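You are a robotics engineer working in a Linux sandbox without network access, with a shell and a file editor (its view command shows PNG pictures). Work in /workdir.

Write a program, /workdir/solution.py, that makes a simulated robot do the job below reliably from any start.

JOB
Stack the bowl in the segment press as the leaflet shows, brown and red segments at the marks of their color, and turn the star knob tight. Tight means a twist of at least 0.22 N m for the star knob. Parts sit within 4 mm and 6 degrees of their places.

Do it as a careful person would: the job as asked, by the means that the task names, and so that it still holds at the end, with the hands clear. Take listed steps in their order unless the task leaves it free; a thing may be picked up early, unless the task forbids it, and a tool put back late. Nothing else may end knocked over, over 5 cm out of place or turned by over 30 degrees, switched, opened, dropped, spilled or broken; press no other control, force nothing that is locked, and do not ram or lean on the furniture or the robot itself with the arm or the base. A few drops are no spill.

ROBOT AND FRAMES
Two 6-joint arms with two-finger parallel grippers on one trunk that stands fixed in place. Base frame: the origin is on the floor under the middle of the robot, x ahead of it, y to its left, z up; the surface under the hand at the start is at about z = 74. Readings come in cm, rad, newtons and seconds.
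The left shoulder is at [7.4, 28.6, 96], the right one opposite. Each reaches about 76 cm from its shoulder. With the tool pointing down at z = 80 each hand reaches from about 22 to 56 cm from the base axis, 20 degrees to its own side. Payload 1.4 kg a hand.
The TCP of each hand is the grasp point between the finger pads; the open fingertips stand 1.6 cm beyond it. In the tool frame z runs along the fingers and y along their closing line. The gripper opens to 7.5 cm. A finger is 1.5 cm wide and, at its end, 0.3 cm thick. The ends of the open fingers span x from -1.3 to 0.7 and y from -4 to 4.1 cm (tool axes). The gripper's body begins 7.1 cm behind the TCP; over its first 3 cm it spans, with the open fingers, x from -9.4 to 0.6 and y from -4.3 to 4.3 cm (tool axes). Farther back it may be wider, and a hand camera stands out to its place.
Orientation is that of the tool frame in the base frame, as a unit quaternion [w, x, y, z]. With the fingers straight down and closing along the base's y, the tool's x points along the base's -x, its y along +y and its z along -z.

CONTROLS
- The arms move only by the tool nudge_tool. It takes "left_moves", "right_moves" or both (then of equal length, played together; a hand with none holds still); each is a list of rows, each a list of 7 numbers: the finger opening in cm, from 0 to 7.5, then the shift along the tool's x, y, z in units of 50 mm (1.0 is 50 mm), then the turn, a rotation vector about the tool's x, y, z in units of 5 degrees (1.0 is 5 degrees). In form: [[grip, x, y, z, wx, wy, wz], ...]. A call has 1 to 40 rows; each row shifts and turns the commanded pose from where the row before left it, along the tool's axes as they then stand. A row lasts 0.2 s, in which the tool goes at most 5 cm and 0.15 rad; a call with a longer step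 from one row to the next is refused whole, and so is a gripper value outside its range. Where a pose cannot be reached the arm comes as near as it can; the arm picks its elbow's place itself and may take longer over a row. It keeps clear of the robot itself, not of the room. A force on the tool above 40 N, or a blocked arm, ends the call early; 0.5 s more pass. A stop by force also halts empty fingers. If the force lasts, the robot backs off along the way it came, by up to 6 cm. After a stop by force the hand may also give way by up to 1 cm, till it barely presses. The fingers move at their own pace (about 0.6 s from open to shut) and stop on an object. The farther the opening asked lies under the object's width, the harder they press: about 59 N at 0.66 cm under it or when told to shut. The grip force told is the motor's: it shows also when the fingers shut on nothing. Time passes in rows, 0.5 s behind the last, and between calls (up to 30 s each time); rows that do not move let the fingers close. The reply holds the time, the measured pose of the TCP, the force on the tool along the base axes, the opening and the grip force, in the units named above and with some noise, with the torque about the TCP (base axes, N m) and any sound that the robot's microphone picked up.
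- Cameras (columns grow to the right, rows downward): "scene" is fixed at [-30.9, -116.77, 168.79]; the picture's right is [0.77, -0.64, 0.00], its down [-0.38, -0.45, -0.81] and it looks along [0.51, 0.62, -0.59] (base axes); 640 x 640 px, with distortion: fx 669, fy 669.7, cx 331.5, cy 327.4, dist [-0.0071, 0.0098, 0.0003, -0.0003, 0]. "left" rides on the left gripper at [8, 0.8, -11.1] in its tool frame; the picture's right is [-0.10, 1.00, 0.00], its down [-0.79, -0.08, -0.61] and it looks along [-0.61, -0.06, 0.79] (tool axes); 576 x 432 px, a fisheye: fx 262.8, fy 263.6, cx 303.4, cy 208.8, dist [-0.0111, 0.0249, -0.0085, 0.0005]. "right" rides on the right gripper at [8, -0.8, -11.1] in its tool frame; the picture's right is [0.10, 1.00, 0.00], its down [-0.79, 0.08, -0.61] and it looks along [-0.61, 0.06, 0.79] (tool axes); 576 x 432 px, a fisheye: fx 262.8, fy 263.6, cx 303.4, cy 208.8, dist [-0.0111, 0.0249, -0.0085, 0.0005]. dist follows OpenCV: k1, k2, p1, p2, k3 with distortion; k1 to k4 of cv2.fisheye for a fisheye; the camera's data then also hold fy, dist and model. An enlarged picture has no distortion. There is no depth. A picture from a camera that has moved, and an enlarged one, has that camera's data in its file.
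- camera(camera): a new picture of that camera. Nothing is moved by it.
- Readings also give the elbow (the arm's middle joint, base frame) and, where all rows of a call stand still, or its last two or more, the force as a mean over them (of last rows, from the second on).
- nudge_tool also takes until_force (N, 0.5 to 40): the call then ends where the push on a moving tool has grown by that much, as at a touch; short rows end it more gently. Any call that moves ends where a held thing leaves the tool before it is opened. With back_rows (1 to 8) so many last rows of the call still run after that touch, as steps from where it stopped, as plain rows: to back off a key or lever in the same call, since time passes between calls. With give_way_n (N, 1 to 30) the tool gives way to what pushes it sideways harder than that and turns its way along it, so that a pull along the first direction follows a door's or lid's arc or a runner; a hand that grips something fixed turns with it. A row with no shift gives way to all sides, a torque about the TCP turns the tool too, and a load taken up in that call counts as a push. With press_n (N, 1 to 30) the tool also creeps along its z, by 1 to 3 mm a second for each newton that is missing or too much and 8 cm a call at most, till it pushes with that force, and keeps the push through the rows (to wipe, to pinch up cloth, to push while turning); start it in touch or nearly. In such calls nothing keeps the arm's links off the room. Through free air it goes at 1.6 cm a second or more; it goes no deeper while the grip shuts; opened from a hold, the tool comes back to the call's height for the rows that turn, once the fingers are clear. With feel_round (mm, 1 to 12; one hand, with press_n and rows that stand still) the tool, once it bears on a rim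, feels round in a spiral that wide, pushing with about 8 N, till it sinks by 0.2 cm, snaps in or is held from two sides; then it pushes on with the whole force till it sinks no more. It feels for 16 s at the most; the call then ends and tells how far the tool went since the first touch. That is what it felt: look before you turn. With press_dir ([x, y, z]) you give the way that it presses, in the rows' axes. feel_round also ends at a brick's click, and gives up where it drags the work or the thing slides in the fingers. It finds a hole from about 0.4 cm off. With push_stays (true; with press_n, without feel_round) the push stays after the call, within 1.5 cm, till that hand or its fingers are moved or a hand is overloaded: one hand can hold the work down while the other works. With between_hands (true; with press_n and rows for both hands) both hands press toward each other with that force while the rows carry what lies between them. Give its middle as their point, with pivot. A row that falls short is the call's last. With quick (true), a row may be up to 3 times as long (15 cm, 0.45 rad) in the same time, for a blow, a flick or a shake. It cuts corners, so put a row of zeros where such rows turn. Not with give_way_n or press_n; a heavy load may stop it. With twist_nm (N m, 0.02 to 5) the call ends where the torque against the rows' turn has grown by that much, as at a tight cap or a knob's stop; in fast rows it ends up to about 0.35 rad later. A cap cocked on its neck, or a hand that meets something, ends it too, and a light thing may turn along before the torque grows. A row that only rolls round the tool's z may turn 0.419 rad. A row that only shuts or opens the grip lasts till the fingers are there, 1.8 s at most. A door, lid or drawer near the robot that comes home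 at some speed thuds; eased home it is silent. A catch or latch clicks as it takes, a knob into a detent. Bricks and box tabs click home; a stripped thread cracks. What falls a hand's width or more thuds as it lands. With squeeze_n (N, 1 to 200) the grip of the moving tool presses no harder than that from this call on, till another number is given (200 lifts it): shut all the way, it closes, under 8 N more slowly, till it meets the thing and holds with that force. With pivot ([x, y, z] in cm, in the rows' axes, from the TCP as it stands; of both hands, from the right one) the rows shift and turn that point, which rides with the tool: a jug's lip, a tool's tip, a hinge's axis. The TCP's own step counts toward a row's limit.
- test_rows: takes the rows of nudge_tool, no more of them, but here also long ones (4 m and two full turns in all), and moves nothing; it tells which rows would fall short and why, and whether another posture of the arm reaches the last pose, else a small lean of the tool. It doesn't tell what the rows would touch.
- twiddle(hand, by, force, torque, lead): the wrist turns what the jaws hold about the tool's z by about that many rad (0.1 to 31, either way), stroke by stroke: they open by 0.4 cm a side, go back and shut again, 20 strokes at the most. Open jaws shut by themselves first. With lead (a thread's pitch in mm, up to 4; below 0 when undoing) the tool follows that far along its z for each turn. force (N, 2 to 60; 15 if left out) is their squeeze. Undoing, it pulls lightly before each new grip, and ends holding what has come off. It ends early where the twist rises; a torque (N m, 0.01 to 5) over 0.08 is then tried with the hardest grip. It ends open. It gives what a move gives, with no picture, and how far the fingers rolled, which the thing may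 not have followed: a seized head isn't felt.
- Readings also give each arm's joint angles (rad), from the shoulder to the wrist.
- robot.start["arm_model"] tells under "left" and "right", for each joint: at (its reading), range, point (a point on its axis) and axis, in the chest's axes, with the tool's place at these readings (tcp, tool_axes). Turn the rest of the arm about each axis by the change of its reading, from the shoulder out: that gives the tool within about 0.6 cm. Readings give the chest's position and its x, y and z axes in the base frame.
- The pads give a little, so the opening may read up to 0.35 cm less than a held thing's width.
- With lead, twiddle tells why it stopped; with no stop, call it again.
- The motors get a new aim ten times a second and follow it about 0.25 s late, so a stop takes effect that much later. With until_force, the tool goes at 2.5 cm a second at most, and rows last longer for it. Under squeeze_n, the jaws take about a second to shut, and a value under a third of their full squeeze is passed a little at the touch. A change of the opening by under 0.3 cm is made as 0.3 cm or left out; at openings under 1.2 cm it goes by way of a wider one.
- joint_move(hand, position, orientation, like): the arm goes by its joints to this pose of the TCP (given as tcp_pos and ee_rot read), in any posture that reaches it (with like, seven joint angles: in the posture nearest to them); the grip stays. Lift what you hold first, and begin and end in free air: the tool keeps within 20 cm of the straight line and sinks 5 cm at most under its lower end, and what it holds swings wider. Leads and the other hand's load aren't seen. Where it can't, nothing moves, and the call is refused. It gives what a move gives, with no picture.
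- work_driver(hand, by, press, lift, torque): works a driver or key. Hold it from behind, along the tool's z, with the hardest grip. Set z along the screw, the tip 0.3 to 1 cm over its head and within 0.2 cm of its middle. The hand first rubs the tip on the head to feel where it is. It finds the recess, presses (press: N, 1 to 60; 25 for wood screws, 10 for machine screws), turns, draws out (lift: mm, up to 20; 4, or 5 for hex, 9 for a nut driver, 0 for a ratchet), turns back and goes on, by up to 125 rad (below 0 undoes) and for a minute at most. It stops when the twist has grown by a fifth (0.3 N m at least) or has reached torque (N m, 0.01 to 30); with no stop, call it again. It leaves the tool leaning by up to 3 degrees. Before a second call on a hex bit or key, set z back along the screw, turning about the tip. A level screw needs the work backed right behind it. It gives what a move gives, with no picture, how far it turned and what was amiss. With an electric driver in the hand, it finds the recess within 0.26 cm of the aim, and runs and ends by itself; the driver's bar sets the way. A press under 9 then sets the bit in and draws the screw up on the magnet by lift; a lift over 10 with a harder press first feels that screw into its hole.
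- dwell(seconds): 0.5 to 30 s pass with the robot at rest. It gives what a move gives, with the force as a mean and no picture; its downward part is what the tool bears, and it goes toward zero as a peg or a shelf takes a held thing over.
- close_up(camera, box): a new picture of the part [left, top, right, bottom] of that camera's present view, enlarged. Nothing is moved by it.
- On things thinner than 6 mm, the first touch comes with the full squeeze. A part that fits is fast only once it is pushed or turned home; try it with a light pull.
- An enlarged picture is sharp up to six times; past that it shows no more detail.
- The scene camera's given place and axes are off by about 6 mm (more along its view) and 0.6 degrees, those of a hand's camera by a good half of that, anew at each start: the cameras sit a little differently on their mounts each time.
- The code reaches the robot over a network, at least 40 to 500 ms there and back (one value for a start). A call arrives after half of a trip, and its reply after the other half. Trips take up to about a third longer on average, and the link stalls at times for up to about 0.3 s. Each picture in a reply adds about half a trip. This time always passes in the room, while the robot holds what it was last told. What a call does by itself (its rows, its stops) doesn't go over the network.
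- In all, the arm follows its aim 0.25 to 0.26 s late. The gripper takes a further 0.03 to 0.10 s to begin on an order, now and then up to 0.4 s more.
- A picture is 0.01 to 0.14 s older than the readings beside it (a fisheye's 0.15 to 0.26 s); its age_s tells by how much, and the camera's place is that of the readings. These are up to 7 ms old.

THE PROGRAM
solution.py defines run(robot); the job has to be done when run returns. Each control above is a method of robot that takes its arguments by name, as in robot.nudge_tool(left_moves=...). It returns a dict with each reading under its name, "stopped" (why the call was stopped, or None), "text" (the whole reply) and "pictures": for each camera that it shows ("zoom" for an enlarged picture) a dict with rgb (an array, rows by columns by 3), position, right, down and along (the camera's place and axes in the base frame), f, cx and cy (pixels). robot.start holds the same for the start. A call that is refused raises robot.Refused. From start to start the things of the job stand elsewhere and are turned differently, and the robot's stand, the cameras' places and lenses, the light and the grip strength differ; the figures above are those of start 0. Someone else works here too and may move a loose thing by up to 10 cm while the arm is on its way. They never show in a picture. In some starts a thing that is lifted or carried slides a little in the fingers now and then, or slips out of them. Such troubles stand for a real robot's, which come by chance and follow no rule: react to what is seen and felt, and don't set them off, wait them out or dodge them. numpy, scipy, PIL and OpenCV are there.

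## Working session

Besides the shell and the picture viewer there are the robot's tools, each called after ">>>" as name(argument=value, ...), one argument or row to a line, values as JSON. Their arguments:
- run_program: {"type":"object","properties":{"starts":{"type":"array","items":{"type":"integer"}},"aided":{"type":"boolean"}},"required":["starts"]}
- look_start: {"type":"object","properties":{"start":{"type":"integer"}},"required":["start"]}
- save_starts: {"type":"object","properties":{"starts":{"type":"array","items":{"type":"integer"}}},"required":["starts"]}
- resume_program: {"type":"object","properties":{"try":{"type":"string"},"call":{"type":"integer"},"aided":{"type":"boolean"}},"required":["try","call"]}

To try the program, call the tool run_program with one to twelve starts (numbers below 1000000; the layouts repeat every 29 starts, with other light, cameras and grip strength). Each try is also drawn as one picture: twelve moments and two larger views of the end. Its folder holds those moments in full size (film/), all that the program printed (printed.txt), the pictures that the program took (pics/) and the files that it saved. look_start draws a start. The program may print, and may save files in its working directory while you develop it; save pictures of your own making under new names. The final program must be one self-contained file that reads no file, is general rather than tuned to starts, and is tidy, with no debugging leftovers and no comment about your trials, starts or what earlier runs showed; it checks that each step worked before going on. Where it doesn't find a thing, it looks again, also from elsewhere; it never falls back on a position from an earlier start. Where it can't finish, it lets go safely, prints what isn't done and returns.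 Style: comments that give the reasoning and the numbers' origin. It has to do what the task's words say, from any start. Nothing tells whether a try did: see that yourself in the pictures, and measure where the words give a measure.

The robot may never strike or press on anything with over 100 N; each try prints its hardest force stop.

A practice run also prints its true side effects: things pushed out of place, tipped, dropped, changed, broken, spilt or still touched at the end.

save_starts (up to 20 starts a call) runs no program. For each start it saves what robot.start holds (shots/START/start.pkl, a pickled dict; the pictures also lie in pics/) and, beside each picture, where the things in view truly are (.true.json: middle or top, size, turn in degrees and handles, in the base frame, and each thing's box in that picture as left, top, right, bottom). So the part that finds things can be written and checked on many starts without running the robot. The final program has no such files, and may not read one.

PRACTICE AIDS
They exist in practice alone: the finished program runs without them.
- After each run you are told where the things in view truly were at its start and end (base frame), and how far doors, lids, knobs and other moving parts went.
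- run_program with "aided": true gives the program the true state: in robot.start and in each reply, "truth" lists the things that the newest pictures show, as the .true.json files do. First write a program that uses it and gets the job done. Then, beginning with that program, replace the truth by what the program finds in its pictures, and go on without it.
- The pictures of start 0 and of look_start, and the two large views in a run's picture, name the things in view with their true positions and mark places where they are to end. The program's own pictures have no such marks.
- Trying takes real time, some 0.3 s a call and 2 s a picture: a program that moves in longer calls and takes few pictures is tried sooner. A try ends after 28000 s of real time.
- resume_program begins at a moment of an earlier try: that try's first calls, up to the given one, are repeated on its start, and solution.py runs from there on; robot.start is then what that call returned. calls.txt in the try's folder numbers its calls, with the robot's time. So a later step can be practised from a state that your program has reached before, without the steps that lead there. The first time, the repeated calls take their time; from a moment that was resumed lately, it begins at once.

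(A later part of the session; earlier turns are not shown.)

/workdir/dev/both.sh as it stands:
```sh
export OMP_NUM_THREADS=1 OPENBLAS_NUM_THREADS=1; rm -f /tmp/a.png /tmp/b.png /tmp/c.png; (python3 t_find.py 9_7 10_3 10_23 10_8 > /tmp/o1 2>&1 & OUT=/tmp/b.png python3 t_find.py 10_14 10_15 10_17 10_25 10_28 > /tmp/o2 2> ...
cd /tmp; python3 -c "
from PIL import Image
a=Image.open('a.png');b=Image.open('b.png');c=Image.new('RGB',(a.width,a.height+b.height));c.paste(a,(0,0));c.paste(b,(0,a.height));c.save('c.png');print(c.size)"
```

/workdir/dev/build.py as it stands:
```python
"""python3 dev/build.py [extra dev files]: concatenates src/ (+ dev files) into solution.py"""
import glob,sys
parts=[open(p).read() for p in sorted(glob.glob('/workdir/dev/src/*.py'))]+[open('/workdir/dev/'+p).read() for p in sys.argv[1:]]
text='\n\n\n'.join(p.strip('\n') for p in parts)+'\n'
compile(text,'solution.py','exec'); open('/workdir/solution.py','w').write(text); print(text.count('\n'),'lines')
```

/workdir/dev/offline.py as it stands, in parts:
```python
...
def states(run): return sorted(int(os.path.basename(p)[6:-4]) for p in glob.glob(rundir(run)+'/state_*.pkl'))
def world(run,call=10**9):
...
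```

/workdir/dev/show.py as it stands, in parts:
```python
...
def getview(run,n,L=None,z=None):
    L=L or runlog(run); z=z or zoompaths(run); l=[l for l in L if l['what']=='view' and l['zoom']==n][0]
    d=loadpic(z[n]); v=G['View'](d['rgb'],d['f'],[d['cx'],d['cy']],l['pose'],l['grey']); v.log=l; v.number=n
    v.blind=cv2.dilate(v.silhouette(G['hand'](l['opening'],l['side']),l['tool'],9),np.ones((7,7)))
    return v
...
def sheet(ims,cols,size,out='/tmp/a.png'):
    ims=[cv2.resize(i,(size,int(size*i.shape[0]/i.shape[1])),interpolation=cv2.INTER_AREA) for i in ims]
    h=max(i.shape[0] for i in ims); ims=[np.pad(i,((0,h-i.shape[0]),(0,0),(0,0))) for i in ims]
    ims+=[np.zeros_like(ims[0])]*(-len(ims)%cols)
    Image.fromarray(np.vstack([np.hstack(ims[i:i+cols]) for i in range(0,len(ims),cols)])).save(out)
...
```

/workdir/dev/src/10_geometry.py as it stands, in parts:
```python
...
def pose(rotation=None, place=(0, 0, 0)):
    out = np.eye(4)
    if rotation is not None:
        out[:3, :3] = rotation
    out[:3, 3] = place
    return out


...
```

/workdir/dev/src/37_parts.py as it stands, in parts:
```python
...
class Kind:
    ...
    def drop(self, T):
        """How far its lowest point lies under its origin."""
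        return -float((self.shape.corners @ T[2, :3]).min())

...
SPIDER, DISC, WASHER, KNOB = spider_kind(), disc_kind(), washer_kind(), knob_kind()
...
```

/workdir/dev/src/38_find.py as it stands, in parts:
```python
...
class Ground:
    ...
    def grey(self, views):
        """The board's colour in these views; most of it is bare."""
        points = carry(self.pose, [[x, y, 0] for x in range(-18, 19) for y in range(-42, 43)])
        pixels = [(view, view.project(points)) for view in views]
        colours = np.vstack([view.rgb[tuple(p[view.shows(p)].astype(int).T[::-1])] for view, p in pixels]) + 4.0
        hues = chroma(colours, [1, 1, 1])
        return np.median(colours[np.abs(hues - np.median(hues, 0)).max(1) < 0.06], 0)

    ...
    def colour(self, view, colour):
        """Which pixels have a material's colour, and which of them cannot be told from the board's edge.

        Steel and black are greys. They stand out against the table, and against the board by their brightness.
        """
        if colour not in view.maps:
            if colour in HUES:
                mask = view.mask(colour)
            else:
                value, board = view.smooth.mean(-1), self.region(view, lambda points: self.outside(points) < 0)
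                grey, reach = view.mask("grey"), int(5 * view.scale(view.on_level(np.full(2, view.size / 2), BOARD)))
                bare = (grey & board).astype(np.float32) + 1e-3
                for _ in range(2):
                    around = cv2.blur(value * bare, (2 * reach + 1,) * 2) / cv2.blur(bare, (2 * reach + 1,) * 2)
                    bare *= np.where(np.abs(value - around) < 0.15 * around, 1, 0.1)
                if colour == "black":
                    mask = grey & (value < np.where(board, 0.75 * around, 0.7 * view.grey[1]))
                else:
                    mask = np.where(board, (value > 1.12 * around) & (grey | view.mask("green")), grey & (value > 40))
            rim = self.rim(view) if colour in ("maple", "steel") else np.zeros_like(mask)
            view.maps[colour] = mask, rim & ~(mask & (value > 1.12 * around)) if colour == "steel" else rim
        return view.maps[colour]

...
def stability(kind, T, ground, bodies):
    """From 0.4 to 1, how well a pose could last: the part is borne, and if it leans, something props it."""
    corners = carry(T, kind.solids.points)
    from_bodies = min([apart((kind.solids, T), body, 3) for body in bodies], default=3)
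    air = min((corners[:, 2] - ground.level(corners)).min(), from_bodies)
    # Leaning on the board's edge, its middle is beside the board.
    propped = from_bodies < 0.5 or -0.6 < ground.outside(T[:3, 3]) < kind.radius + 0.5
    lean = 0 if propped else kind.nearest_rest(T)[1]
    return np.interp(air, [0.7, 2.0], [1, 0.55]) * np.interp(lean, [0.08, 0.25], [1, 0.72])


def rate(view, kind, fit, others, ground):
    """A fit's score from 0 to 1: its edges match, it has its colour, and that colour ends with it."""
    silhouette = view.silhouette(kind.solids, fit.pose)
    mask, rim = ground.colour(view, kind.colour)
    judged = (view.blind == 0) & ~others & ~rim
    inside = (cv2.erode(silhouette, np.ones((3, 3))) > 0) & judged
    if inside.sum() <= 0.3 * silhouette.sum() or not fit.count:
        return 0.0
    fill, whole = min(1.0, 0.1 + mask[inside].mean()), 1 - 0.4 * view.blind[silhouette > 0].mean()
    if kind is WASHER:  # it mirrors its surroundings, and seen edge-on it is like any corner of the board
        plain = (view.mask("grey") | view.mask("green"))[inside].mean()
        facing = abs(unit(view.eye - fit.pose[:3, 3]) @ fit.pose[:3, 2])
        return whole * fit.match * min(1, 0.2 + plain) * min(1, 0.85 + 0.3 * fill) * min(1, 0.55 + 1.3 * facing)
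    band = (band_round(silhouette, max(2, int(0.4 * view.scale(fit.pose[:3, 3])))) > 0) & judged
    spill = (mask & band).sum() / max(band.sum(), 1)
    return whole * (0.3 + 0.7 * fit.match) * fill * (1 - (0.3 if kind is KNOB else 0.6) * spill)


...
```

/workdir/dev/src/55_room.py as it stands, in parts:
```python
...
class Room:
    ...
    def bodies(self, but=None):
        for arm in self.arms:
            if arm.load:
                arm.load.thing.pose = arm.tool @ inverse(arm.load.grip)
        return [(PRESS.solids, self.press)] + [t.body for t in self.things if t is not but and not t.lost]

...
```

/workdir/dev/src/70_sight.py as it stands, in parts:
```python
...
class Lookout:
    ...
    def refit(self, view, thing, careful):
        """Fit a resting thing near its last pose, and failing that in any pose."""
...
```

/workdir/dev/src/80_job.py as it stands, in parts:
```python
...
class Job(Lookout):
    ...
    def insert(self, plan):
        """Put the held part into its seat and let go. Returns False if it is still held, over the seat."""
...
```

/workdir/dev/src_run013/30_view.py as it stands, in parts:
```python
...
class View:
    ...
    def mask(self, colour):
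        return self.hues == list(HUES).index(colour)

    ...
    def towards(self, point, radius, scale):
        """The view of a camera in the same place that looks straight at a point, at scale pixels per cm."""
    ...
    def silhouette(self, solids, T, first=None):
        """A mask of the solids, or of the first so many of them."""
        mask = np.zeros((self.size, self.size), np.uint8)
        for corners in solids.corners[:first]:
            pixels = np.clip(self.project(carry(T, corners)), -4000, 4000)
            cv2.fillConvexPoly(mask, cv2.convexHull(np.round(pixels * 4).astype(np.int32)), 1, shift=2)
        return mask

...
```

View /tmp/c.png

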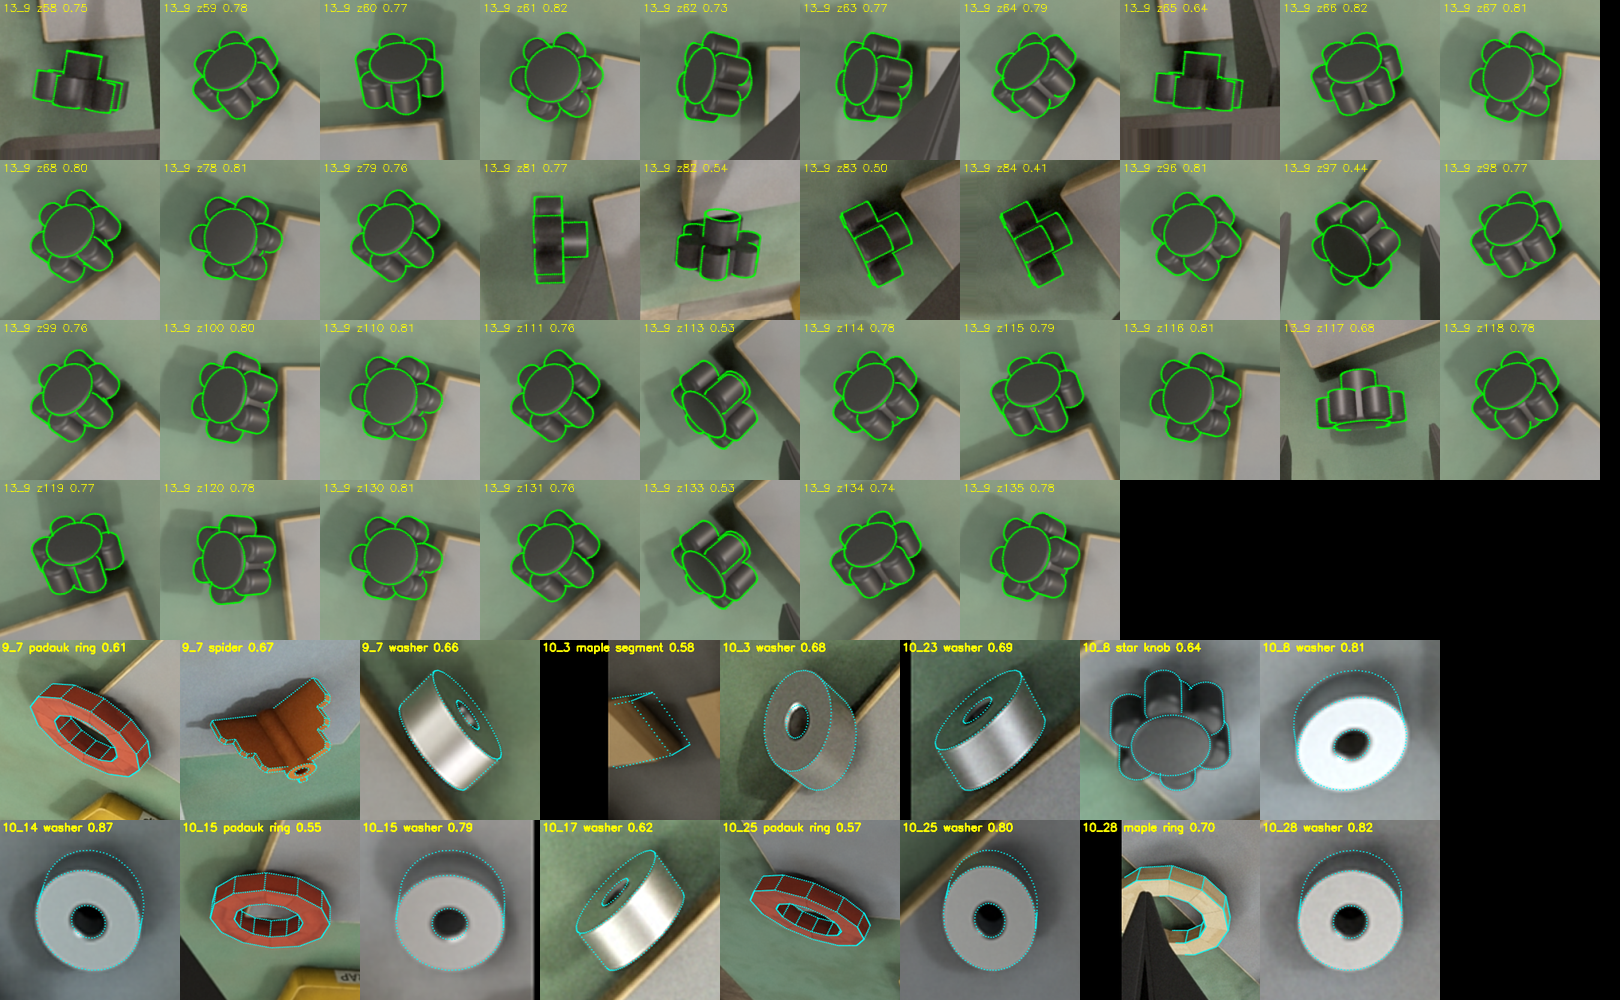

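```bash
cd /workdir/dev; sed -i 's/propped = from_bodies < 0.5 or -0.6 < ground.outside(T\[:3, 3\]) < kind.radius + 0.5/propped = from_bodies < 0.5 or -0.33 < ground.outside(T[:3, 3]) \/ kind.radius < 1.2/' src/38_find.py; cat > /tmp/k.py <<'EOF'
import sys; sys.path.insert(0,'/workdir/dev')
from offline import *
job=world('13_9',states('13_9')[0]); th=[t for t in job.room.things if t.kind is KNOB][0]; ims=[]
for n in (82,83,84,97,113,133,117):
    v=getview('13_9',n); f=job.refit(v,th,True); s=v.towards(f.pose[:3,3],6,15); m,rim=job.room.ground.colour(s,'black'); sil=s.silhouette(KNOB.solids,f.pose)
    print(n,round(f.score,2),'match',round(f.match,2),'fill',m[sil>0].mean().round(2),'stab',stability(KNOB,f.pose,job.room.ground,job.room.bodies(th)),'z',f.pose[2,3]-KNOB.drop(f.pose),'rgb',s.rgb[sil>0].mean(0),v.grey)
    ims+=[np.vstack([s.rgb,np.dstack([m*255,s.mask('grey')*120,sil*255]).astype(np.uint8)])]
sheet(ims,7,180)
EOF
python3 /tmp/k.py
```

```text
82 0.54 match 0.59 fill 0.64 stab 1.0 z 74.33535833851003 rgb [37.744 36.479 32.641] [150. 143. 138.]
83 0.5 match 0.66 fill 0.5 stab 1.0 z 74.3570193872995 rgb [27.141 25.336 21.272] [150. 143. 138.]
84 0.41 match 0.73 fill 0.37 stab 1.0 z 74.32539311169393 rgb [24.025 22.289 18.368] [150. 143. 138.]
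97 0.44 match 0.7 fill 0.43 stab 1.0 z 73.69955611984516 rgb [32.323 32.202 27.538] [141. 138. 135.]
113 0.53 match 0.66 fill 0.56 stab 1.0 z 73.73608866386817 rgb [40.269 40.098 35.334] [141. 138. 135.]
133 0.53 match 0.66 fill 0.55 stab 1.0 z 73.75328134397323 rgb [41.79  41.556 36.675] [141. 138. 135.]
117 0.68 match 0.66 fill 0.73 stab 1.0 z 74.57736940601201 rgb [54.586 51.91  47.532] [150. 143. 138.]
```

```bash
cd /workdir/dev; python3 - <<'EOF'
def sub(path, old, new, count=1):
    s=open(path).read(); assert old in s, (path, old); open(path,'w').write(s.replace(old,new,count))
sub('src/38_find.py','''                    mask = grey & (value < np.where(board, 0.75 * around, 0.7 * view.grey[1]))
''','''                    mask = grey & (value < np.where(board, 0.75 * around, 0.7 * view.grey[1]))
                    mask |= value < 0.3 * view.grey[1]  # too dark to have a hue of its own
''')
EOF
export OMP_NUM_THREADS=1; python3 /tmp/k.py | cut -c1-50; bash both.sh | grep -v trim | sed 's/ [0-9.]*s / /g; s/walnut/w/g; s/maple/m/g; s/padauk/p/g' | sed 's/| m se.*| star/| star/'; python3 build.py hook.py; nproc; free -g | head -2
```

```text
82 0.68 match 0.59 fill 0.92 stab 1.0 z 74.3608862
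83 0.69 match 0.66 fill 0.91 stab 1.0 z 74.3570193
84 0.72 match 0.72 fill 0.92 stab 1.0 z 74.3299425
97 0.73 match 0.7 fill 0.95 stab 1.0 z 73.69728908
113 0.71 match 0.66 fill 0.91 stab 1.0 z 73.734730
133 0.71 match 0.66 fill 0.91 stab 1.0 z 73.751733
117 0.72 match 0.66 fill 0.83 stab 1.0 z 74.577276
 | w r 0.92 | m ri 0.90 | p r 0.82t13 | spider 0.67 | base dis 0.91 | star kno 0.81 EXTRA0.62t78 | washer 0.66t89
 | w r 0.80 | m ri 0.85 | p r 0.79 | spider 0.79 | base dis 0.89 | star kno 0.85t89 EXTRA0.68t75 | washer 0.68t47
 | w r 0.92 | m ri 0.85 | p r 0.80 | spider 0.86 | base dis 0.92 | star kno 0.77 | washer 0.69t90
 | w r 0.91 | m ri 0.84 | p r 0.78 | spider 0.84 | base dis 0.90 | star kno 0.64 | washer 0.81
 | w r 0.92 | m ri 0.83 | p r 0.80 | spider 0.76 | base dis 0.91 | star kno 0.82 | washer 0.87
 | w r 0.91 | m ri 0.87 | p r 0.77t15 | spider 0.79 | base dis 0.92 | star kno 0.69t47 | washer 0.79
 | w r 0.92 | m ri 0.88 | p r 0.81 | spider 0.74 | base dis 0.90 | star kno 0.79 | washer 0.62t89
 | w r 0.78 | m ri 0.83 | p r 0.68t14 | spider 0.85 | base dis 0.91 | star kno 0.83 | washer 0.80
 | w r 0.91 | m ri 0.70t11 | p r 0.82 | spider 0.71 | base dis 0.91 | star kno 0.80 EXTRA0.57t35 | washer 0.82
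(1620, 360)
2509 lines
1
               total        used        free      shared  buff/cache   available
Mem:               3           0           3           0           0           3
```

View /tmp/c.png

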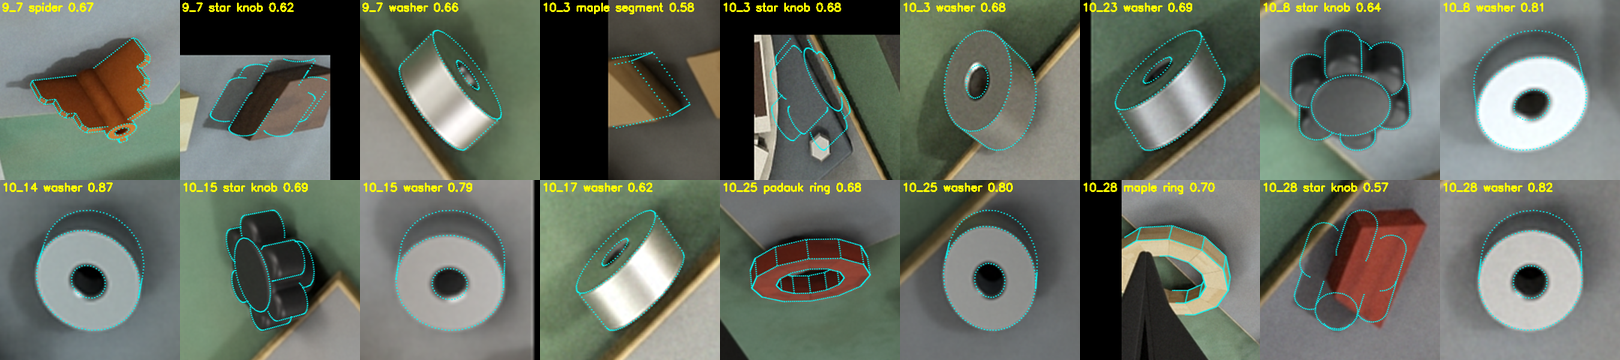

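```bash
cd /workdir/dev; python3 - <<'EOF'
def sub(path, old, new, count=1):
    s=open(path).read(); assert old in s, (path, old); open(path,'w').write(s.replace(old,new,count))
P='src/38_find.py'
sub(P,"1 - 0.4 * view.blind[silhouette > 0].mean()","1 - 0.4 * (others | (view.blind > 0))[silhouette > 0].mean()")
sub(P,"    return np.interp(air, [0.7, 2.0], [1, 0.55]) * np.interp(lean, [0.08, 0.25], [1, 0.72])","    return np.interp(air, [0.7, 2.0], [1, 0.55]) * np.interp(lean, [0.08, 0.25], [1, 0.72]) * \\\n        np.interp(from_bodies, [-1.0, -0.4], [0.75, 1])")
sub(P,'''"""From 0.4 to 1, how well a pose could last: the part is borne, and if it leans, something props it."""''','''"""Up to 1, how well a pose could last: the part is borne, propped if it leans, and not inside another."""''')
EOF
export OMP_NUM_THREADS=1; bash both.sh | grep -v trim | sed 's/ [0-9.]*s / /g; s/walnut/w/g; s/maple/m/g; s/padauk/p/g'; python3 build.py hook.py
```

```text
 | w r 0.92 | m ri 0.90 | p r 0.82t13 | spider 0.67 | base dis 0.91 | m se 0.93 0.91 0.90 0.90 0.88 0.85 | w 0.8s 0.93 0.93 0.89 | p 1.7s 0.92t32 0.77 0.72t89 | star kno 0.81 | washer 0.66t89
 | w r 0.80 | m ri 0.85 | p r 0.79 | spider 0.79 | base dis 0.89 | m se 0.95 0.91 0.90 0.89 0.89 0.89 | w 1.4s 0.95 0.92 0.91 | p 0.6s 0.95 0.93 0.83 | star kno 0.85t89 EXTRA0.68t75 | washer 0.68t47
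 | w r 0.92 | m ri 0.85 | p r 0.80 | spider 0.86 | base dis 0.92 | m se 0.91 0.90 0.90 0.89 0.85t90 0.83t90 | w 1.7s 0.95 0.93 0.89 | p 1.1s 0.98t34 0.95 0.94 | star kno 0.77 | washer 0.69t90
 | w r 0.91 | m ri 0.84 | p r 0.78 | spider 0.84 | base dis 0.90 | m se 0.93 0.92 0.91 0.91 0.90 0.75 | w 1.8s 0.95 0.95 0.94 | p 0.5s 0.95 0.94 0.94t90 | star kno 0.64 | washer 0.81
 | w r 0.92 | m ri 0.83 | p r 0.80 | spider 0.76 | base dis 0.91 | m se 0.93 0.93t90 0.92 0.92 0.87 0.87 | w 1.9s 0.95 0.95 0.94 | p 0.7s 0.99 0.96 0.95 | star kno 0.82 | washer 0.87
 | w r 0.91 | m ri 0.87 | p r 0.77t15 | spider 0.79 | base dis 0.92 | m se 0.93 0.93 0.92 0.91 0.88 0.84 | w 1.2s 0.93 0.91 0.91 | p 0.8s 0.93 0.93 0.74t90 | star kno 0.69t47 | washer 0.79
 | w r 0.92 | m ri 0.88 | p r 0.81 | spider 0.74 | base dis 0.90 | m se 0.94t90 0.92 0.92 0.92 0.91 0.91 | w 1.2s 0.95 0.94 0.90 | p 0.5s 0.98t90 0.94 0.91 | star kno 0.79 | washer 0.62t89
 | w r 0.78 | m ri 0.83 | p r 0.68t14 | spider 0.85 | base dis 0.91 | m se 0.95 0.94 0.94 0.94 0.92 0.92 | w 2.1s 0.95 0.94 0.90 | p 0.7s 0.98 0.90t89 0.89 | star kno 0.83 | washer 0.80
 | w r 0.91 | m ri 0.70t11 | p r 0.82 | spider 0.71 | base dis 0.91 | m se 0.93 0.93 0.92 0.92 0.91 0.89t90 | w 3.3s 0.94 0.94 0.92 | p 0.6s 0.95 0.94 0.92 | star kno 0.80 | washer 0.82
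(1620, 360)
2510 lines
```

>>> run_program(
  starts=[0,3,4,5,7,9,11,15,17,25],
  aided=true,
)

```text
start 0: the program ran to its end; ended at 1029 s after 744 calls; force stops 0; side effects: none; picture: runs/017_start0/film.png
truly, at the start (base frame, cm): segment press middle [38.7, -20.0, 83.3], turned -90.0 degrees; maple segment middle [31.5, -5.0, 76.6], turned -95.0 degrees; walnut segment middle [31.5, 8.6, 76.6], turned -88.0 degrees; maple segment middle [31.5, 1.8, 76.6], turned -92.0 degrees; padauk segment middle [26.0, 25.8, 75.5], turned -153.0 degrees; maple segment middle [37.7, -5.0, 76.6], turned -89.0 degrees; walnut segment middle [39.1, 9.6, 76.6], turned 113.0 degrees; maple segment middle [37.7, 1.8, 76.6], turned -86.0 degrees; padauk segment middle [36.2, 19.8, 76.6], turned -17.0 degrees; maple segment middle [43.9, -5.0, 76.6], turned -94.0 degrees; walnut segment middle [43.9, 8.6, 76.6], turned -87.0 degrees; maple segment middle [43.9, 1.8, 76.6], turned -91.0 degrees; padauk segment middle [41.8, 17.2, 76.6], turned 99.0 degrees; centering spider middle [53.4, 2.5, 79.0], turned 40.0 degrees; large walnut ring middle [37.3, -40.0, 76.4], turned -90.0 degrees; middle maple ring middle [45.4, -59.5, 76.4], turned -35.0 degrees
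truly, at the end (base frame, cm): segment press middle [38.7, -20.0, 83.3], turned -90.0 degrees; maple segment middle [45.4, -20.0, 79.1], turned -90.0 degrees; walnut segment middle [38.7, -26.6, 79.1], turned -180.0 degrees; maple segment middle [42.0, -25.8, 79.1], turned -150.0 degrees; padauk segment middle [44.4, -23.4, 79.1], turned 60.0 degrees; maple segment middle [35.4, -14.3, 79.1], turned 30.0 degrees; walnut segment middle [33.0, -16.7, 79.1], turned 60.0 degrees; maple segment middle [35.4, -25.8, 79.1], turned 151.0 degrees; padauk segment middle [38.7, -13.4, 79.1], turned 0.0 degrees; maple segment middle [32.1, -20.0, 79.1], turned 90.0 degrees; walnut segment middle [44.5, -16.7, 79.1], turned -60.0 degrees; maple segment middle [42.0, -14.3, 79.1], turned -30.0 degrees; padauk segment middle [33.0, -23.3, 79.1], turned 120.0 degrees; centering spider middle [39.7, -19.5, 82.1], turned 30.0 degrees; large walnut ring middle [38.7, -20.2, 81.1], turned 0.0 degrees; middle maple ring middle [38.8, -20.0, 83.0], turned -90.0 degrees
Stopped: no way was found to bring a padauk ring to the press
Not done: 1 x padauk ring not in the press
Not done: 1 x base disc not in the press
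Not done: 1 x washer not in the press
Not done: 1 x star knob not in the press
Not done: the star knob is not tight

start 3: the program ran to its end; ended at 2037 s after 1138 calls; force stops 1, the hardest at 40 N; side effects: none; picture: runs/017_start3/film.png
truly, at the start (base frame, cm): segment press middle [28.7, -20.0, 83.3], turned -90.0 degrees; maple segment middle [20.7, -3.1, 76.6], turned -65.0 degrees; walnut segment middle [20.0, 13.4, 76.6], turned 50.0 degrees; maple segment middle [20.1, 2.6, 76.6], turned -121.0 degrees; padauk segment middle [23.1, 27.8, 75.1], turned 2.0 degrees; maple segment middle [27.7, -5.0, 76.6], turned -89.0 degrees; walnut segment middle [27.7, 8.6, 76.6], turned -93.0 degrees; maple segment middle [27.7, 1.8, 76.6], turned -86.0 degrees; padauk segment middle [27.7, 15.4, 76.6], turned -90.0 degrees; maple segment middle [34.4, -2.5, 76.6], turned 161.0 degrees; walnut segment middle [33.9, 8.6, 76.6], turned -87.0 degrees; maple segment middle [34.9, 3.5, 76.6], turned 0.0 degrees; padauk segment middle [32.4, 21.5, 76.6], turned -154.0 degrees; centering spider middle [51.6, 4.7, 79.0], turned 138.0 degrees; large walnut ring middle [27.3, -40.0, 76.4], turned -90.0 degrees; middle maple ring middle [35.1, -60.9, 76.4], turned -165.0 degrees
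truly, at the end (base frame, cm): segment press middle [28.3, -20.5, 83.3], turned 24.0 degrees; maple segment middle [24.4, -25.8, 79.1], turned 144.0 degrees; walnut segment middle [27.5, -27.1, 79.1], turned 174.0 degrees; maple segment middle [21.7, -19.8, 79.1], turned 83.0 degrees; padauk segment middle [33.6, -24.4, 79.1], turned 54.0 degrees; maple segment middle [32.2, -15.2, 79.1], turned -36.0 degrees; walnut segment middle [34.3, -17.8, 79.1], turned -66.0 degrees; maple segment middle [34.9, -21.2, 79.1], turned -96.0 degrees; padauk segment middle [22.2, -23.1, 79.1], turned 114.0 degrees; maple segment middle [25.7, -14.4, 79.1], turned 24.0 degrees; walnut segment middle [23.0, -16.6, 79.1], turned 54.0 degrees; maple segment middle [30.9, -26.5, 79.1], turned -156.0 degrees; padauk segment middle [29.0, -13.9, 79.1], turned -6.0 degrees; centering spider middle [28.1, -21.6, 82.1], turned -97.0 degrees; large walnut ring middle [28.3, -20.4, 81.1], turned 113.0 degrees; middle maple ring middle [28.1, -20.4, 83.0], turned -98.0 degrees

start 4: the program ran to its end; ended at 1288 s after 685 calls; force stops 0; side effects: none; picture: runs/017_start4/film.png
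truly, at the start (base frame, cm): segment press middle [38.7, -20.0, 83.3], turned -90.0 degrees; maple segment middle [31.5, -5.0, 76.6], turned -95.0 degrees; walnut segment middle [31.8, 10.2, 76.6], turned -91.0 degrees; maple segment middle [29.8, 0.3, 76.6], turned 38.0 degrees; padauk segment middle [25.8, 16.0, 75.2], turned 92.0 degrees; maple segment middle [37.7, -5.0, 76.6], turned -89.0 degrees; walnut segment middle [37.2, 10.0, 76.6], turned 44.0 degrees; maple segment middle [37.7, 1.8, 76.6], turned -86.0 degrees; padauk segment middle [35.6, 15.3, 76.6], turned 90.0 degrees; maple segment middle [43.9, -5.0, 76.6], turned -94.0 degrees; walnut segment middle [43.7, 10.9, 76.6], turned -95.0 degrees; maple segment middle [43.9, 1.8, 76.6], turned -91.0 degrees; padauk segment middle [45.1, 16.6, 76.6], turned -175.0 degrees; centering spider middle [61.3, -3.2, 79.0], turned -107.0 degrees; large walnut ring middle [37.3, -40.0, 76.4], turned -90.0 degrees; middle maple ring middle [45.0, -55.5, 76.4], turned -90.0 degrees
truly, at the end (base frame, cm): segment press middle [38.7, -20.0, 83.3], turned -90.0 degrees; maple segment middle [32.1, -20.0, 79.1], turned 90.0 degrees; walnut segment middle [38.7, -26.7, 79.1], turned 180.0 degrees; maple segment middle [35.4, -14.3, 79.1], turned 30.0 degrees; padauk segment middle [44.4, -23.4, 79.1], turned 60.0 degrees; maple segment middle [42.0, -25.8, 79.1], turned -150.0 degrees; walnut segment middle [33.0, -16.7, 79.1], turned 60.0 degrees; maple segment middle [35.4, -25.7, 79.1], turned 149.0 degrees; padauk segment middle [38.7, -13.4, 79.1], turned 0.0 degrees; maple segment middle [45.3, -20.1, 79.1], turned -90.0 degrees; walnut segment middle [44.4, -16.7, 79.1], turned -60.0 degrees; maple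 segment middle [42.0, -14.3, 79.1], turned -30.0 degrees; padauk segment middle [33.0, -23.4, 79.1], turned 120.0 degrees; centering spider middle [38.7, -21.2, 82.1], turned -91.0 degrees; large walnut ring middle [38.8, -20.0, 81.1], turned -1.0 degrees; middle maple ring middle [38.7, -20.2, 83.0], turned -150.0 degrees
Stopped: no way was found to bring a padauk ring to the press
Not done: 1 x padauk ring not in the press
Not done: 1 x base disc not in the press
Not done: 1 x washer not in the press
Not done: 1 x star knob not in the press
Not done: the star knob is not tight

start 5: the program ran to its end; ended at 1016 s after 545 calls; force stops 0; side effects: none; picture: runs/017_start5/film.png
truly, at the start (base frame, cm): segment press middle [36.3, -21.6, 83.3], turned -92.0 degrees; maple segment middle [29.6, -6.4, 76.6], turned -97.0 degrees; walnut segment middle [28.7, 8.1, 76.6], turned 8.0 degrees; maple segment middle [29.8, 0.4, 76.6], turned -94.0 degrees; padauk segment middle [28.3, 16.0, 76.6], turned -160.0 degrees; maple segment middle [35.8, -6.6, 76.6], turned -91.0 degrees; walnut segment middle [36.2, 7.0, 76.6], turned -95.0 degrees; maple segment middle [34.8, -0.7, 76.6], turned -167.0 degrees; padauk segment middle [37.3, 16.0, 76.6], turned 54.0 degrees; maple segment middle [42.0, -6.8, 76.6], turned -96.0 degrees; walnut segment middle [42.4, 6.8, 76.6], turned -89.0 degrees; maple segment middle [40.4, 0.5, 76.6], turned -71.0 degrees; padauk segment middle [43.2, 24.2, 75.2], turned -164.0 degrees; centering spider middle [58.6, -3.5, 79.0], turned -91.0 degrees; large walnut ring middle [34.3, -41.6, 76.4], turned -92.0 degrees; middle maple ring middle [41.5, -57.3, 76.4], turned -92.0 degrees
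truly, at the end (base frame, cm): segment press middle [36.3, -21.6, 83.3], turned -92.0 degrees; maple segment middle [29.7, -21.4, 79.1], turned 89.0 degrees; walnut segment middle [30.7, -18.1, 79.1], turned 58.0 degrees; maple segment middle [32.8, -27.3, 79.1], turned 148.0 degrees; padauk segment middle [30.5, -24.8, 79.1], turned 118.0 degrees; maple segment middle [39.5, -27.5, 79.1], turned -152.0 degrees; walnut segment middle [36.1, -28.3, 79.1], turned 178.0 degrees; maple segment middle [39.8, -16.0, 79.1], turned -32.0 degrees; padauk segment middle [36.5, -15.0, 79.1], turned -2.0 degrees; maple segment middle [43.0, -21.9, 79.1], turned -91.0 degrees; walnut segment middle [42.2, -18.5, 79.1], turned -62.0 degrees; maple segment middle [33.2, -15.8, 79.1], turned 29.0 degrees; padauk segment middle [42.0, -25.2, 79.1], turned -122.0 degrees; centering spider middle [36.3, -22.8, 82.1], turned -92.0 degrees; large walnut ring middle [34.3, -41.6, 76.4], turned -92.0 degrees; middle maple ring middle [41.5, -57.3, 76.4], turned -92.0 degrees
Stopped: dev: too many failures
Not done: 1 x walnut ring not in the press
Not done: 1 x maple ring not in the press
Not done: 1 x padauk ring not in the press
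Not done: 1 x base disc not in the press
Not done: 1 x washer not in the press
Not done: 1 x star knob not in the press
Not done: the star knob is not tight

start 7: the program ran to its end; ended at 1682 s after 1023 calls; force stops 0; side effects: none; picture: runs/017_start7/film.png
truly, at the start (base frame, cm): segment press middle [38.7, 30.0, 83.3], turned -90.0 degrees; maple segment middle [31.5, 45.0, 76.6], turned -95.0 degrees; walnut segment middle [31.5, 58.6, 76.6], turned -88.0 degrees; maple segment middle [31.5, 51.8, 76.6], turned -92.0 degrees; padauk segment middle [30.4, 74.1, 76.1], turned -58.0 degrees; maple segment middle [37.7, 45.0, 76.6], turned -89.0 degrees; walnut segment middle [37.7, 58.6, 76.6], turned -93.0 degrees; maple segment middle [37.7, 51.8, 76.6], turned -86.0 degrees; padauk segment middle [38.1, 72.1, 76.6], turned -36.0 degrees; maple segment middle [43.9, 45.0, 76.6], turned -94.0 degrees; walnut segment middle [44.8, 58.1, 76.6], turned 5.0 degrees; maple segment middle [42.1, 51.2, 76.6], turned -102.0 degrees; padauk segment middle [43.1, 75.1, 75.2], turned -151.0 degrees; centering spider middle [62.0, 63.7, 79.0], turned 152.0 degrees; large walnut ring middle [37.3, 10.0, 76.4], turned -90.0 degrees; middle maple ring middle [45.0, -5.5, 76.4], turned -90.0 degrees
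truly, at the end (base frame, cm): segment press middle [38.7, 29.9, 83.3], turned -86.0 degrees; maple segment middle [42.3, 24.4, 79.1], turned -147.0 degrees; walnut segment middle [39.1, 23.3, 79.1], turned -177.0 degrees; maple segment middle [41.6, 35.8, 79.1], turned -26.0 degrees; padauk segment middle [33.2, 26.3, 79.1], turned 124.0 degrees; maple segment middle [45.3, 30.3, 79.1], turned -86.0 degrees; walnut segment middle [44.2, 33.5, 79.1], turned -56.0 degrees; maple segment middle [35.0, 35.4, 79.1], turned 34.0 degrees; padauk segment middle [38.3, 36.5, 79.1], turned 4.0 degrees; maple segment middle [32.1, 29.5, 79.1], turned 94.0 degrees; walnut segment middle [32.7, 32.8, 79.1], turned 63.0 degrees; maple segment middle [35.7, 24.0, 79.1], turned 154.0 degrees; large walnut ring middle [38.6, 29.8, 81.1], turned 32.0 degrees; middle maple ring middle [38.7, 29.8, 83.0], turned -148.0 degrees; small padauk ring middle [38.8, 29.9, 84.9], turned -118.0 degrees; walnut bowl foot middle [38.7, 29.9, 87.3], turned -70.0 degrees

start 9: the program ran to its end; ended at 1691 s after 933 calls; force stops 0; side effects: none; picture: runs/017_start9/film.png
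truly, at the start (base frame, cm): segment press middle [37.2, 32.6, 83.3], turned -89.0 degrees; maple segment middle [29.6, 47.4, 76.6], turned -94.0 degrees; walnut segment middle [29.3, 61.0, 76.6], turned -87.0 degrees; maple segment middle [29.4, 54.2, 76.6], turned -91.0 degrees; padauk segment middle [31.0, 72.4, 76.6], turned 180.0 degrees; maple segment middle [35.8, 47.5, 76.6], turned -88.0 degrees; walnut segment middle [36.9, 66.3, 76.6], turned 68.0 degrees; maple segment middle [37.3, 58.3, 76.6], turned -93.0 degrees; padauk segment middle [39.7, 73.7, 76.6], turned -3.0 degrees; maple segment middle [42.0, 47.7, 76.6], turned -93.0 degrees; walnut segment middle [41.7, 61.3, 76.6], turned -86.0 degrees; maple segment middle [41.8, 54.5, 76.6], turned -90.0 degrees; padauk segment middle [41.5, 68.1, 76.6], turned -94.0 degrees; centering spider middle [57.2, 59.8, 79.0], turned 7.0 degrees; large walnut ring middle [36.2, 12.5, 76.4], turned -89.0 degrees; middle maple ring middle [44.8, -6.1, 76.4], turned -18.0 degrees
truly, at the end (base frame, cm): segment press middle [37.2, 32.5, 83.3], turned -81.0 degrees; maple segment middle [30.6, 31.5, 79.1], turned 99.0 degrees; walnut segment middle [38.2, 26.0, 79.1], turned -171.0 degrees; maple segment middle [39.6, 38.7, 79.1], turned -21.0 degrees; padauk segment middle [32.0, 28.3, 79.1], turned 129.0 degrees; maple segment middle [43.8, 33.5, 79.1], turned -81.0 degrees; walnut segment middle [31.0, 34.9, 79.1], turned 69.0 degrees; maple segment middle [34.8, 26.4, 79.1], turned 159.0 degrees; padauk segment middle [36.2, 39.1, 79.1], turned 9.0 degrees; maple segment middle [41.3, 27.3, 79.1], turned -141.0 degrees; walnut segment middle [42.4, 36.6, 79.1], turned -51.0 degrees; maple segment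 middle [33.0, 37.7, 79.1], turned 40.0 degrees; centering spider middle [37.4, 31.3, 82.2], turned -80.0 degrees; large walnut ring middle [37.2, 32.4, 81.1], turned 37.0 degrees; middle maple ring middle [37.1, 32.5, 83.0], turned -23.0 degrees; small padauk ring middle [37.2, 32.5, 84.9], turned 157.0 degrees

start 11: the program ran to its end; ended at 1282 s after 802 calls; force stops 0; side effects: none; picture: runs/017_start11/film.png
truly, at the start (base frame, cm): segment press middle [38.7, -20.0, 83.3], turned -90.0 degrees; maple segment middle [33.2, -4.6, 76.6], turned 118.0 degrees; walnut segment middle [30.3, 7.2, 76.6], turned -57.0 degrees; maple segment middle [31.5, 1.8, 76.6], turned -92.0 degrees; padauk segment middle [30.4, 21.7, 76.6], turned -169.0 degrees; maple segment middle [37.7, -5.0, 76.6], turned -89.0 degrees; walnut segment middle [38.9, 9.5, 76.6], turned -116.0 degrees; maple segment middle [39.0, 0.8, 76.6], turned -38.0 degrees; padauk segment middle [35.8, 15.4, 76.6], turned 39.0 degrees; maple segment middle [43.9, -5.0, 76.6], turned -94.0 degrees; walnut segment middle [43.9, 8.6, 76.6], turned -87.0 degrees; maple segment middle [43.9, 1.8, 76.6], turned -91.0 degrees; padauk segment middle [42.9, 18.3, 76.6], turned -171.0 degrees; centering spider middle [63.2, 2.5, 79.0], turned -10.0 degrees; large walnut ring middle [37.3, -40.0, 76.4], turned -90.0 degrees; middle maple ring middle [46.5, -63.7, 76.3], turned -107.0 degrees
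truly, at the end (base frame, cm): segment press middle [38.7, -20.0, 83.3], turned -90.0 degrees; maple segment middle [35.5, -14.2, 79.1], turned 30.0 degrees; walnut segment middle [44.5, -16.6, 79.1], turned -60.0 degrees; maple segment middle [32.1, -19.9, 79.1], turned 90.0 degrees; padauk segment middle [44.4, -23.3, 79.1], turned -120.0 degrees; maple segment middle [45.3, -20.0, 79.1], turned -90.0 degrees; walnut segment middle [38.7, -26.6, 79.1], turned 179.0 degrees; maple segment middle [42.0, -14.2, 79.1], turned -30.0 degrees; padauk segment middle [38.8, -13.3, 79.1], turned 0.0 degrees; maple segment middle [42.0, -25.7, 79.1], turned -150.0 degrees; walnut segment middle [33.0, -16.6, 79.1], turned 60.0 degrees; maple segment middle [35.3, -25.7, 79.1], turned 150.0 degrees; padauk segment middle [33.0, -23.2, 79.1], turned 119.0 degrees; centering spider middle [39.8, -19.4, 82.1], turned 29.0 degrees; large walnut ring middle [38.9, -19.9, 81.1], turned 29.0 degrees; middle maple ring middle [38.8, -20.0, 83.0], turned -91.0 degrees

start 15: the program ran to its end; ended at 1547 s after 840 calls; force stops 0; side effects: none; picture: runs/017_start15/film.png
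truly, at the start (base frame, cm): segment press middle [38.7, 30.0, 83.3], turned -90.0 degrees; maple segment middle [31.5, 45.0, 76.6], turned -95.0 degrees; walnut segment middle [31.5, 58.6, 76.6], turned -88.0 degrees; maple segment middle [31.5, 51.8, 76.6], turned -92.0 degrees; padauk segment middle [29.1, 66.6, 76.6], turned -14.0 degrees; maple segment middle [37.7, 45.0, 76.6], turned -89.0 degrees; walnut segment middle [37.7, 58.6, 76.6], turned -93.0 degrees; maple segment middle [37.7, 51.8, 76.6], turned -86.0 degrees; padauk segment middle [39.0, 71.1, 76.6], turned 123.0 degrees; maple segment middle [45.5, 43.1, 76.6], turned 6.0 degrees; walnut segment middle [42.3, 60.2, 76.6], turned -9.0 degrees; maple segment middle [43.6, 55.0, 76.6], turned -11.0 degrees; padauk segment middle [46.4, 76.9, 75.2], turned 12.0 degrees; centering spider middle [56.7, 61.0, 79.0], turned -138.0 degrees; large walnut ring middle [37.3, 10.0, 76.4], turned -90.0 degrees; middle maple ring middle [45.0, -5.5, 76.4], turned -90.0 degrees
truly, at the end (base frame, cm): segment press middle [38.2, 29.4, 83.3], turned 94.0 degrees; maple segment middle [31.6, 29.0, 79.1], turned 94.0 degrees; walnut segment middle [37.8, 36.0, 79.1], turned 4.0 degrees; maple segment middle [41.1, 35.3, 79.1], turned -27.0 degrees; padauk segment middle [38.5, 22.8, 79.1], turned -177.0 degrees; maple segment middle [35.2, 23.5, 79.1], turned 154.0 degrees; walnut segment middle [32.6, 25.8, 79.1], turned 124.0 degrees; maple segment middle [34.5, 34.9, 79.1], turned 33.0 degrees; maple segment middle [41.8, 23.8, 79.1], turned -147.0 degrees; walnut segment middle [44.1, 26.5, 79.1], turned -117.0 degrees; maple segment middle [44.8, 29.8, 79.1], turned -87.0 degrees; centering spider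 middle [39.2, 28.9, 82.1], turned -26.0 degrees; large walnut ring middle [38.1, 29.4, 81.1], turned -147.0 degrees; middle maple ring middle [38.1, 29.4, 83.0], turned 63.0 degrees; small padauk ring middle [38.1, 29.4, 84.9], turned 123.0 degrees; walnut bowl foot middle [38.2, 29.3, 87.4], turned 36.0 degrees

start 17: the program ran to its end; ended at 639 s after 365 calls; force stops 0; side effects: none; picture: runs/017_start17/film.png
truly, at the start (base frame, cm): segment press middle [38.7, -20.0, 83.3], turned -90.0 degrees; maple segment middle [25.4, -6.3, 75.2], turned 93.0 degrees; walnut segment middle [31.5, 8.6, 76.6], turned -88.0 degrees; maple segment middle [31.5, 1.8, 76.6], turned -92.0 degrees; padauk segment middle [31.5, 15.4, 76.6], turned -85.0 degrees; maple segment middle [39.4, -6.0, 76.6], turned 103.0 degrees; walnut segment middle [38.9, 9.3, 76.6], turned -156.0 degrees; maple segment middle [37.7, 1.8, 76.6], turned -86.0 degrees; padauk segment middle [39.2, 25.6, 75.2], turned -13.0 degrees; maple segment middle [43.9, -5.0, 76.6], turned -94.0 degrees; walnut segment middle [43.9, 8.6, 76.6], turned -87.0 degrees; maple segment middle [43.9, 1.8, 76.6], turned -91.0 degrees; padauk segment middle [41.4, 18.2, 76.6], turned 131.0 degrees; centering spider middle [53.3, 13.8, 79.0], turned 14.0 degrees; large walnut ring middle [37.3, -40.0, 76.4], turned -90.0 degrees; middle maple ring middle [45.0, -55.5, 76.4], turned -90.0 degrees
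truly, at the end (base frame, cm): segment press middle [38.7, -20.0, 83.3], turned -90.0 degrees; maple segment middle [25.4, -6.3, 75.2], turned 93.0 degrees; walnut segment middle [38.8, -26.6, 79.1], turned -180.0 degrees; maple segment middle [31.5, 1.8, 76.6], turned -92.0 degrees; padauk segment middle [33.0, -23.3, 79.1], turned 120.0 degrees; maple segment middle [39.4, -6.0, 76.6], turned 103.0 degrees; walnut segment middle [44.5, -16.7, 79.1], turned -60.0 degrees; maple segment middle [37.7, 1.8, 76.6], turned -86.0 degrees; padauk segment middle [31.6, -6.8, 76.7], turned -105.0 degrees; maple segment middle [43.9, -5.0, 76.6], turned -94.0 degrees; walnut segment middle [33.0, -16.7, 79.1], turned 60.0 degrees; maple segment middle [43.9, 1.8, 76.6], turned -91.0 degrees; padauk segment middle [38.7, -13.4, 79.1], turned 0.0 degrees; centering spider middle [53.3, 13.8, 79.0], turned 14.0 degrees; large walnut ring middle [37.3, -40.0, 76.4], turned -90.0 degrees; middle maple ring middle [45.0, -55.5, 76.4], turned -90.0 degrees
Stopped: dev: too many failures
Not done: 1 x padauk segment not in the press
Not done: 6 x maple segment not in the press
Not done: 1 x spider not in the press
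Not done: 1 x walnut ring not in the press
Not done: 1 x maple ring not in the press
Not done: 1 x padauk ring not in the press
Not done: 1 x base disc not in the press
Not done: 1 x washer not in the press
Not done: 1 x star knob not in the press
Not done: the star knob is not tight

start 25: the program ran to its end; ended at 401 s after 239 calls; force stops 0; side effects: none; picture: runs/017_start25/film.png
truly, at the start (base frame, cm): segment press middle [30.2, -19.5, 83.3], turned 173.0 degrees; maple segment middle [25.6, -6.2, 76.6], turned -170.0 degrees; walnut segment middle [26.5, 8.6, 76.6], turned -88.0 degrees; maple segment middle [24.1, 1.4, 76.6], turned 140.0 degrees; padauk segment middle [20.4, 18.5, 75.5], turned -124.0 degrees; maple segment middle [32.7, -5.0, 76.6], turned -89.0 degrees; walnut segment middle [32.7, 8.6, 76.6], turned -93.0 degrees; maple segment middle [32.7, 1.8, 76.6], turned -86.0 degrees; padauk segment middle [35.8, 21.5, 76.6], turned 41.0 degrees; maple segment middle [39.9, -4.9, 76.6], turned -2.0 degrees; walnut segment middle [38.9, 8.6, 76.6], turned -87.0 degrees; maple segment middle [37.1, 2.0, 76.6], turned -100.0 degrees; padauk segment middle [40.5, 14.3, 76.6], turned 162.0 degrees; centering spider middle [53.8, 0.6, 79.0], turned 36.0 degrees; large walnut ring middle [32.3, -40.0, 76.4], turned -90.0 degrees; middle maple ring middle [40.0, -55.5, 76.4], turned -90.0 degrees
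truly, at the end (base frame, cm): segment press middle [30.2, -19.5, 83.3], turned 173.0 degrees; maple segment middle [25.6, -6.2, 76.6], turned -170.0 degrees; walnut segment middle [32.8, -25.6, 79.1], turned -157.0 degrees; maple segment middle [24.1, 1.4, 76.6], turned 140.0 degrees; padauk segment middle [20.4, 18.5, 75.5], turned -124.0 degrees; maple segment middle [32.7, -5.0, 76.6], turned -89.0 degrees; walnut segment middle [34.2, -14.2, 79.1], turned -37.0 degrees; maple segment middle [32.7, 1.8, 76.6], turned -86.0 degrees; padauk segment middle [27.6, -13.4, 79.1], turned 23.0 degrees; maple segment middle [39.9, -4.9, 76.6], turned -2.0 degrees; walnut segment middle [23.6, -18.8, 79.1], turned 83.0 degrees; maple segment middle [37.1, 2.0, 76.6], turned -100.0 degrees; padauk segment middle [40.5, 14.3, 76.6], turned 162.0 degrees; centering spider middle [53.8, 0.6, 79.0], turned 36.0 degrees; large walnut ring middle [32.3, -40.0, 76.4], turned -90.0 degrees; middle maple ring middle [40.0, -55.5, 76.4], turned -90.0 degrees
Stopped: dev: too many failures
Not done: 2 x padauk segment not in the press
Not done: 6 x maple segment not in the press
Not done: 1 x spider not in the press
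Not done: 1 x walnut ring not in the press
Not done: 1 x maple ring not in the press
Not done: 1 x padauk ring not in the press
Not done: 1 x base disc not in the press
Not done: 1 x washer not in the press
Not done: 1 x star knob not in the press
Not done: the star knob is not tight
```

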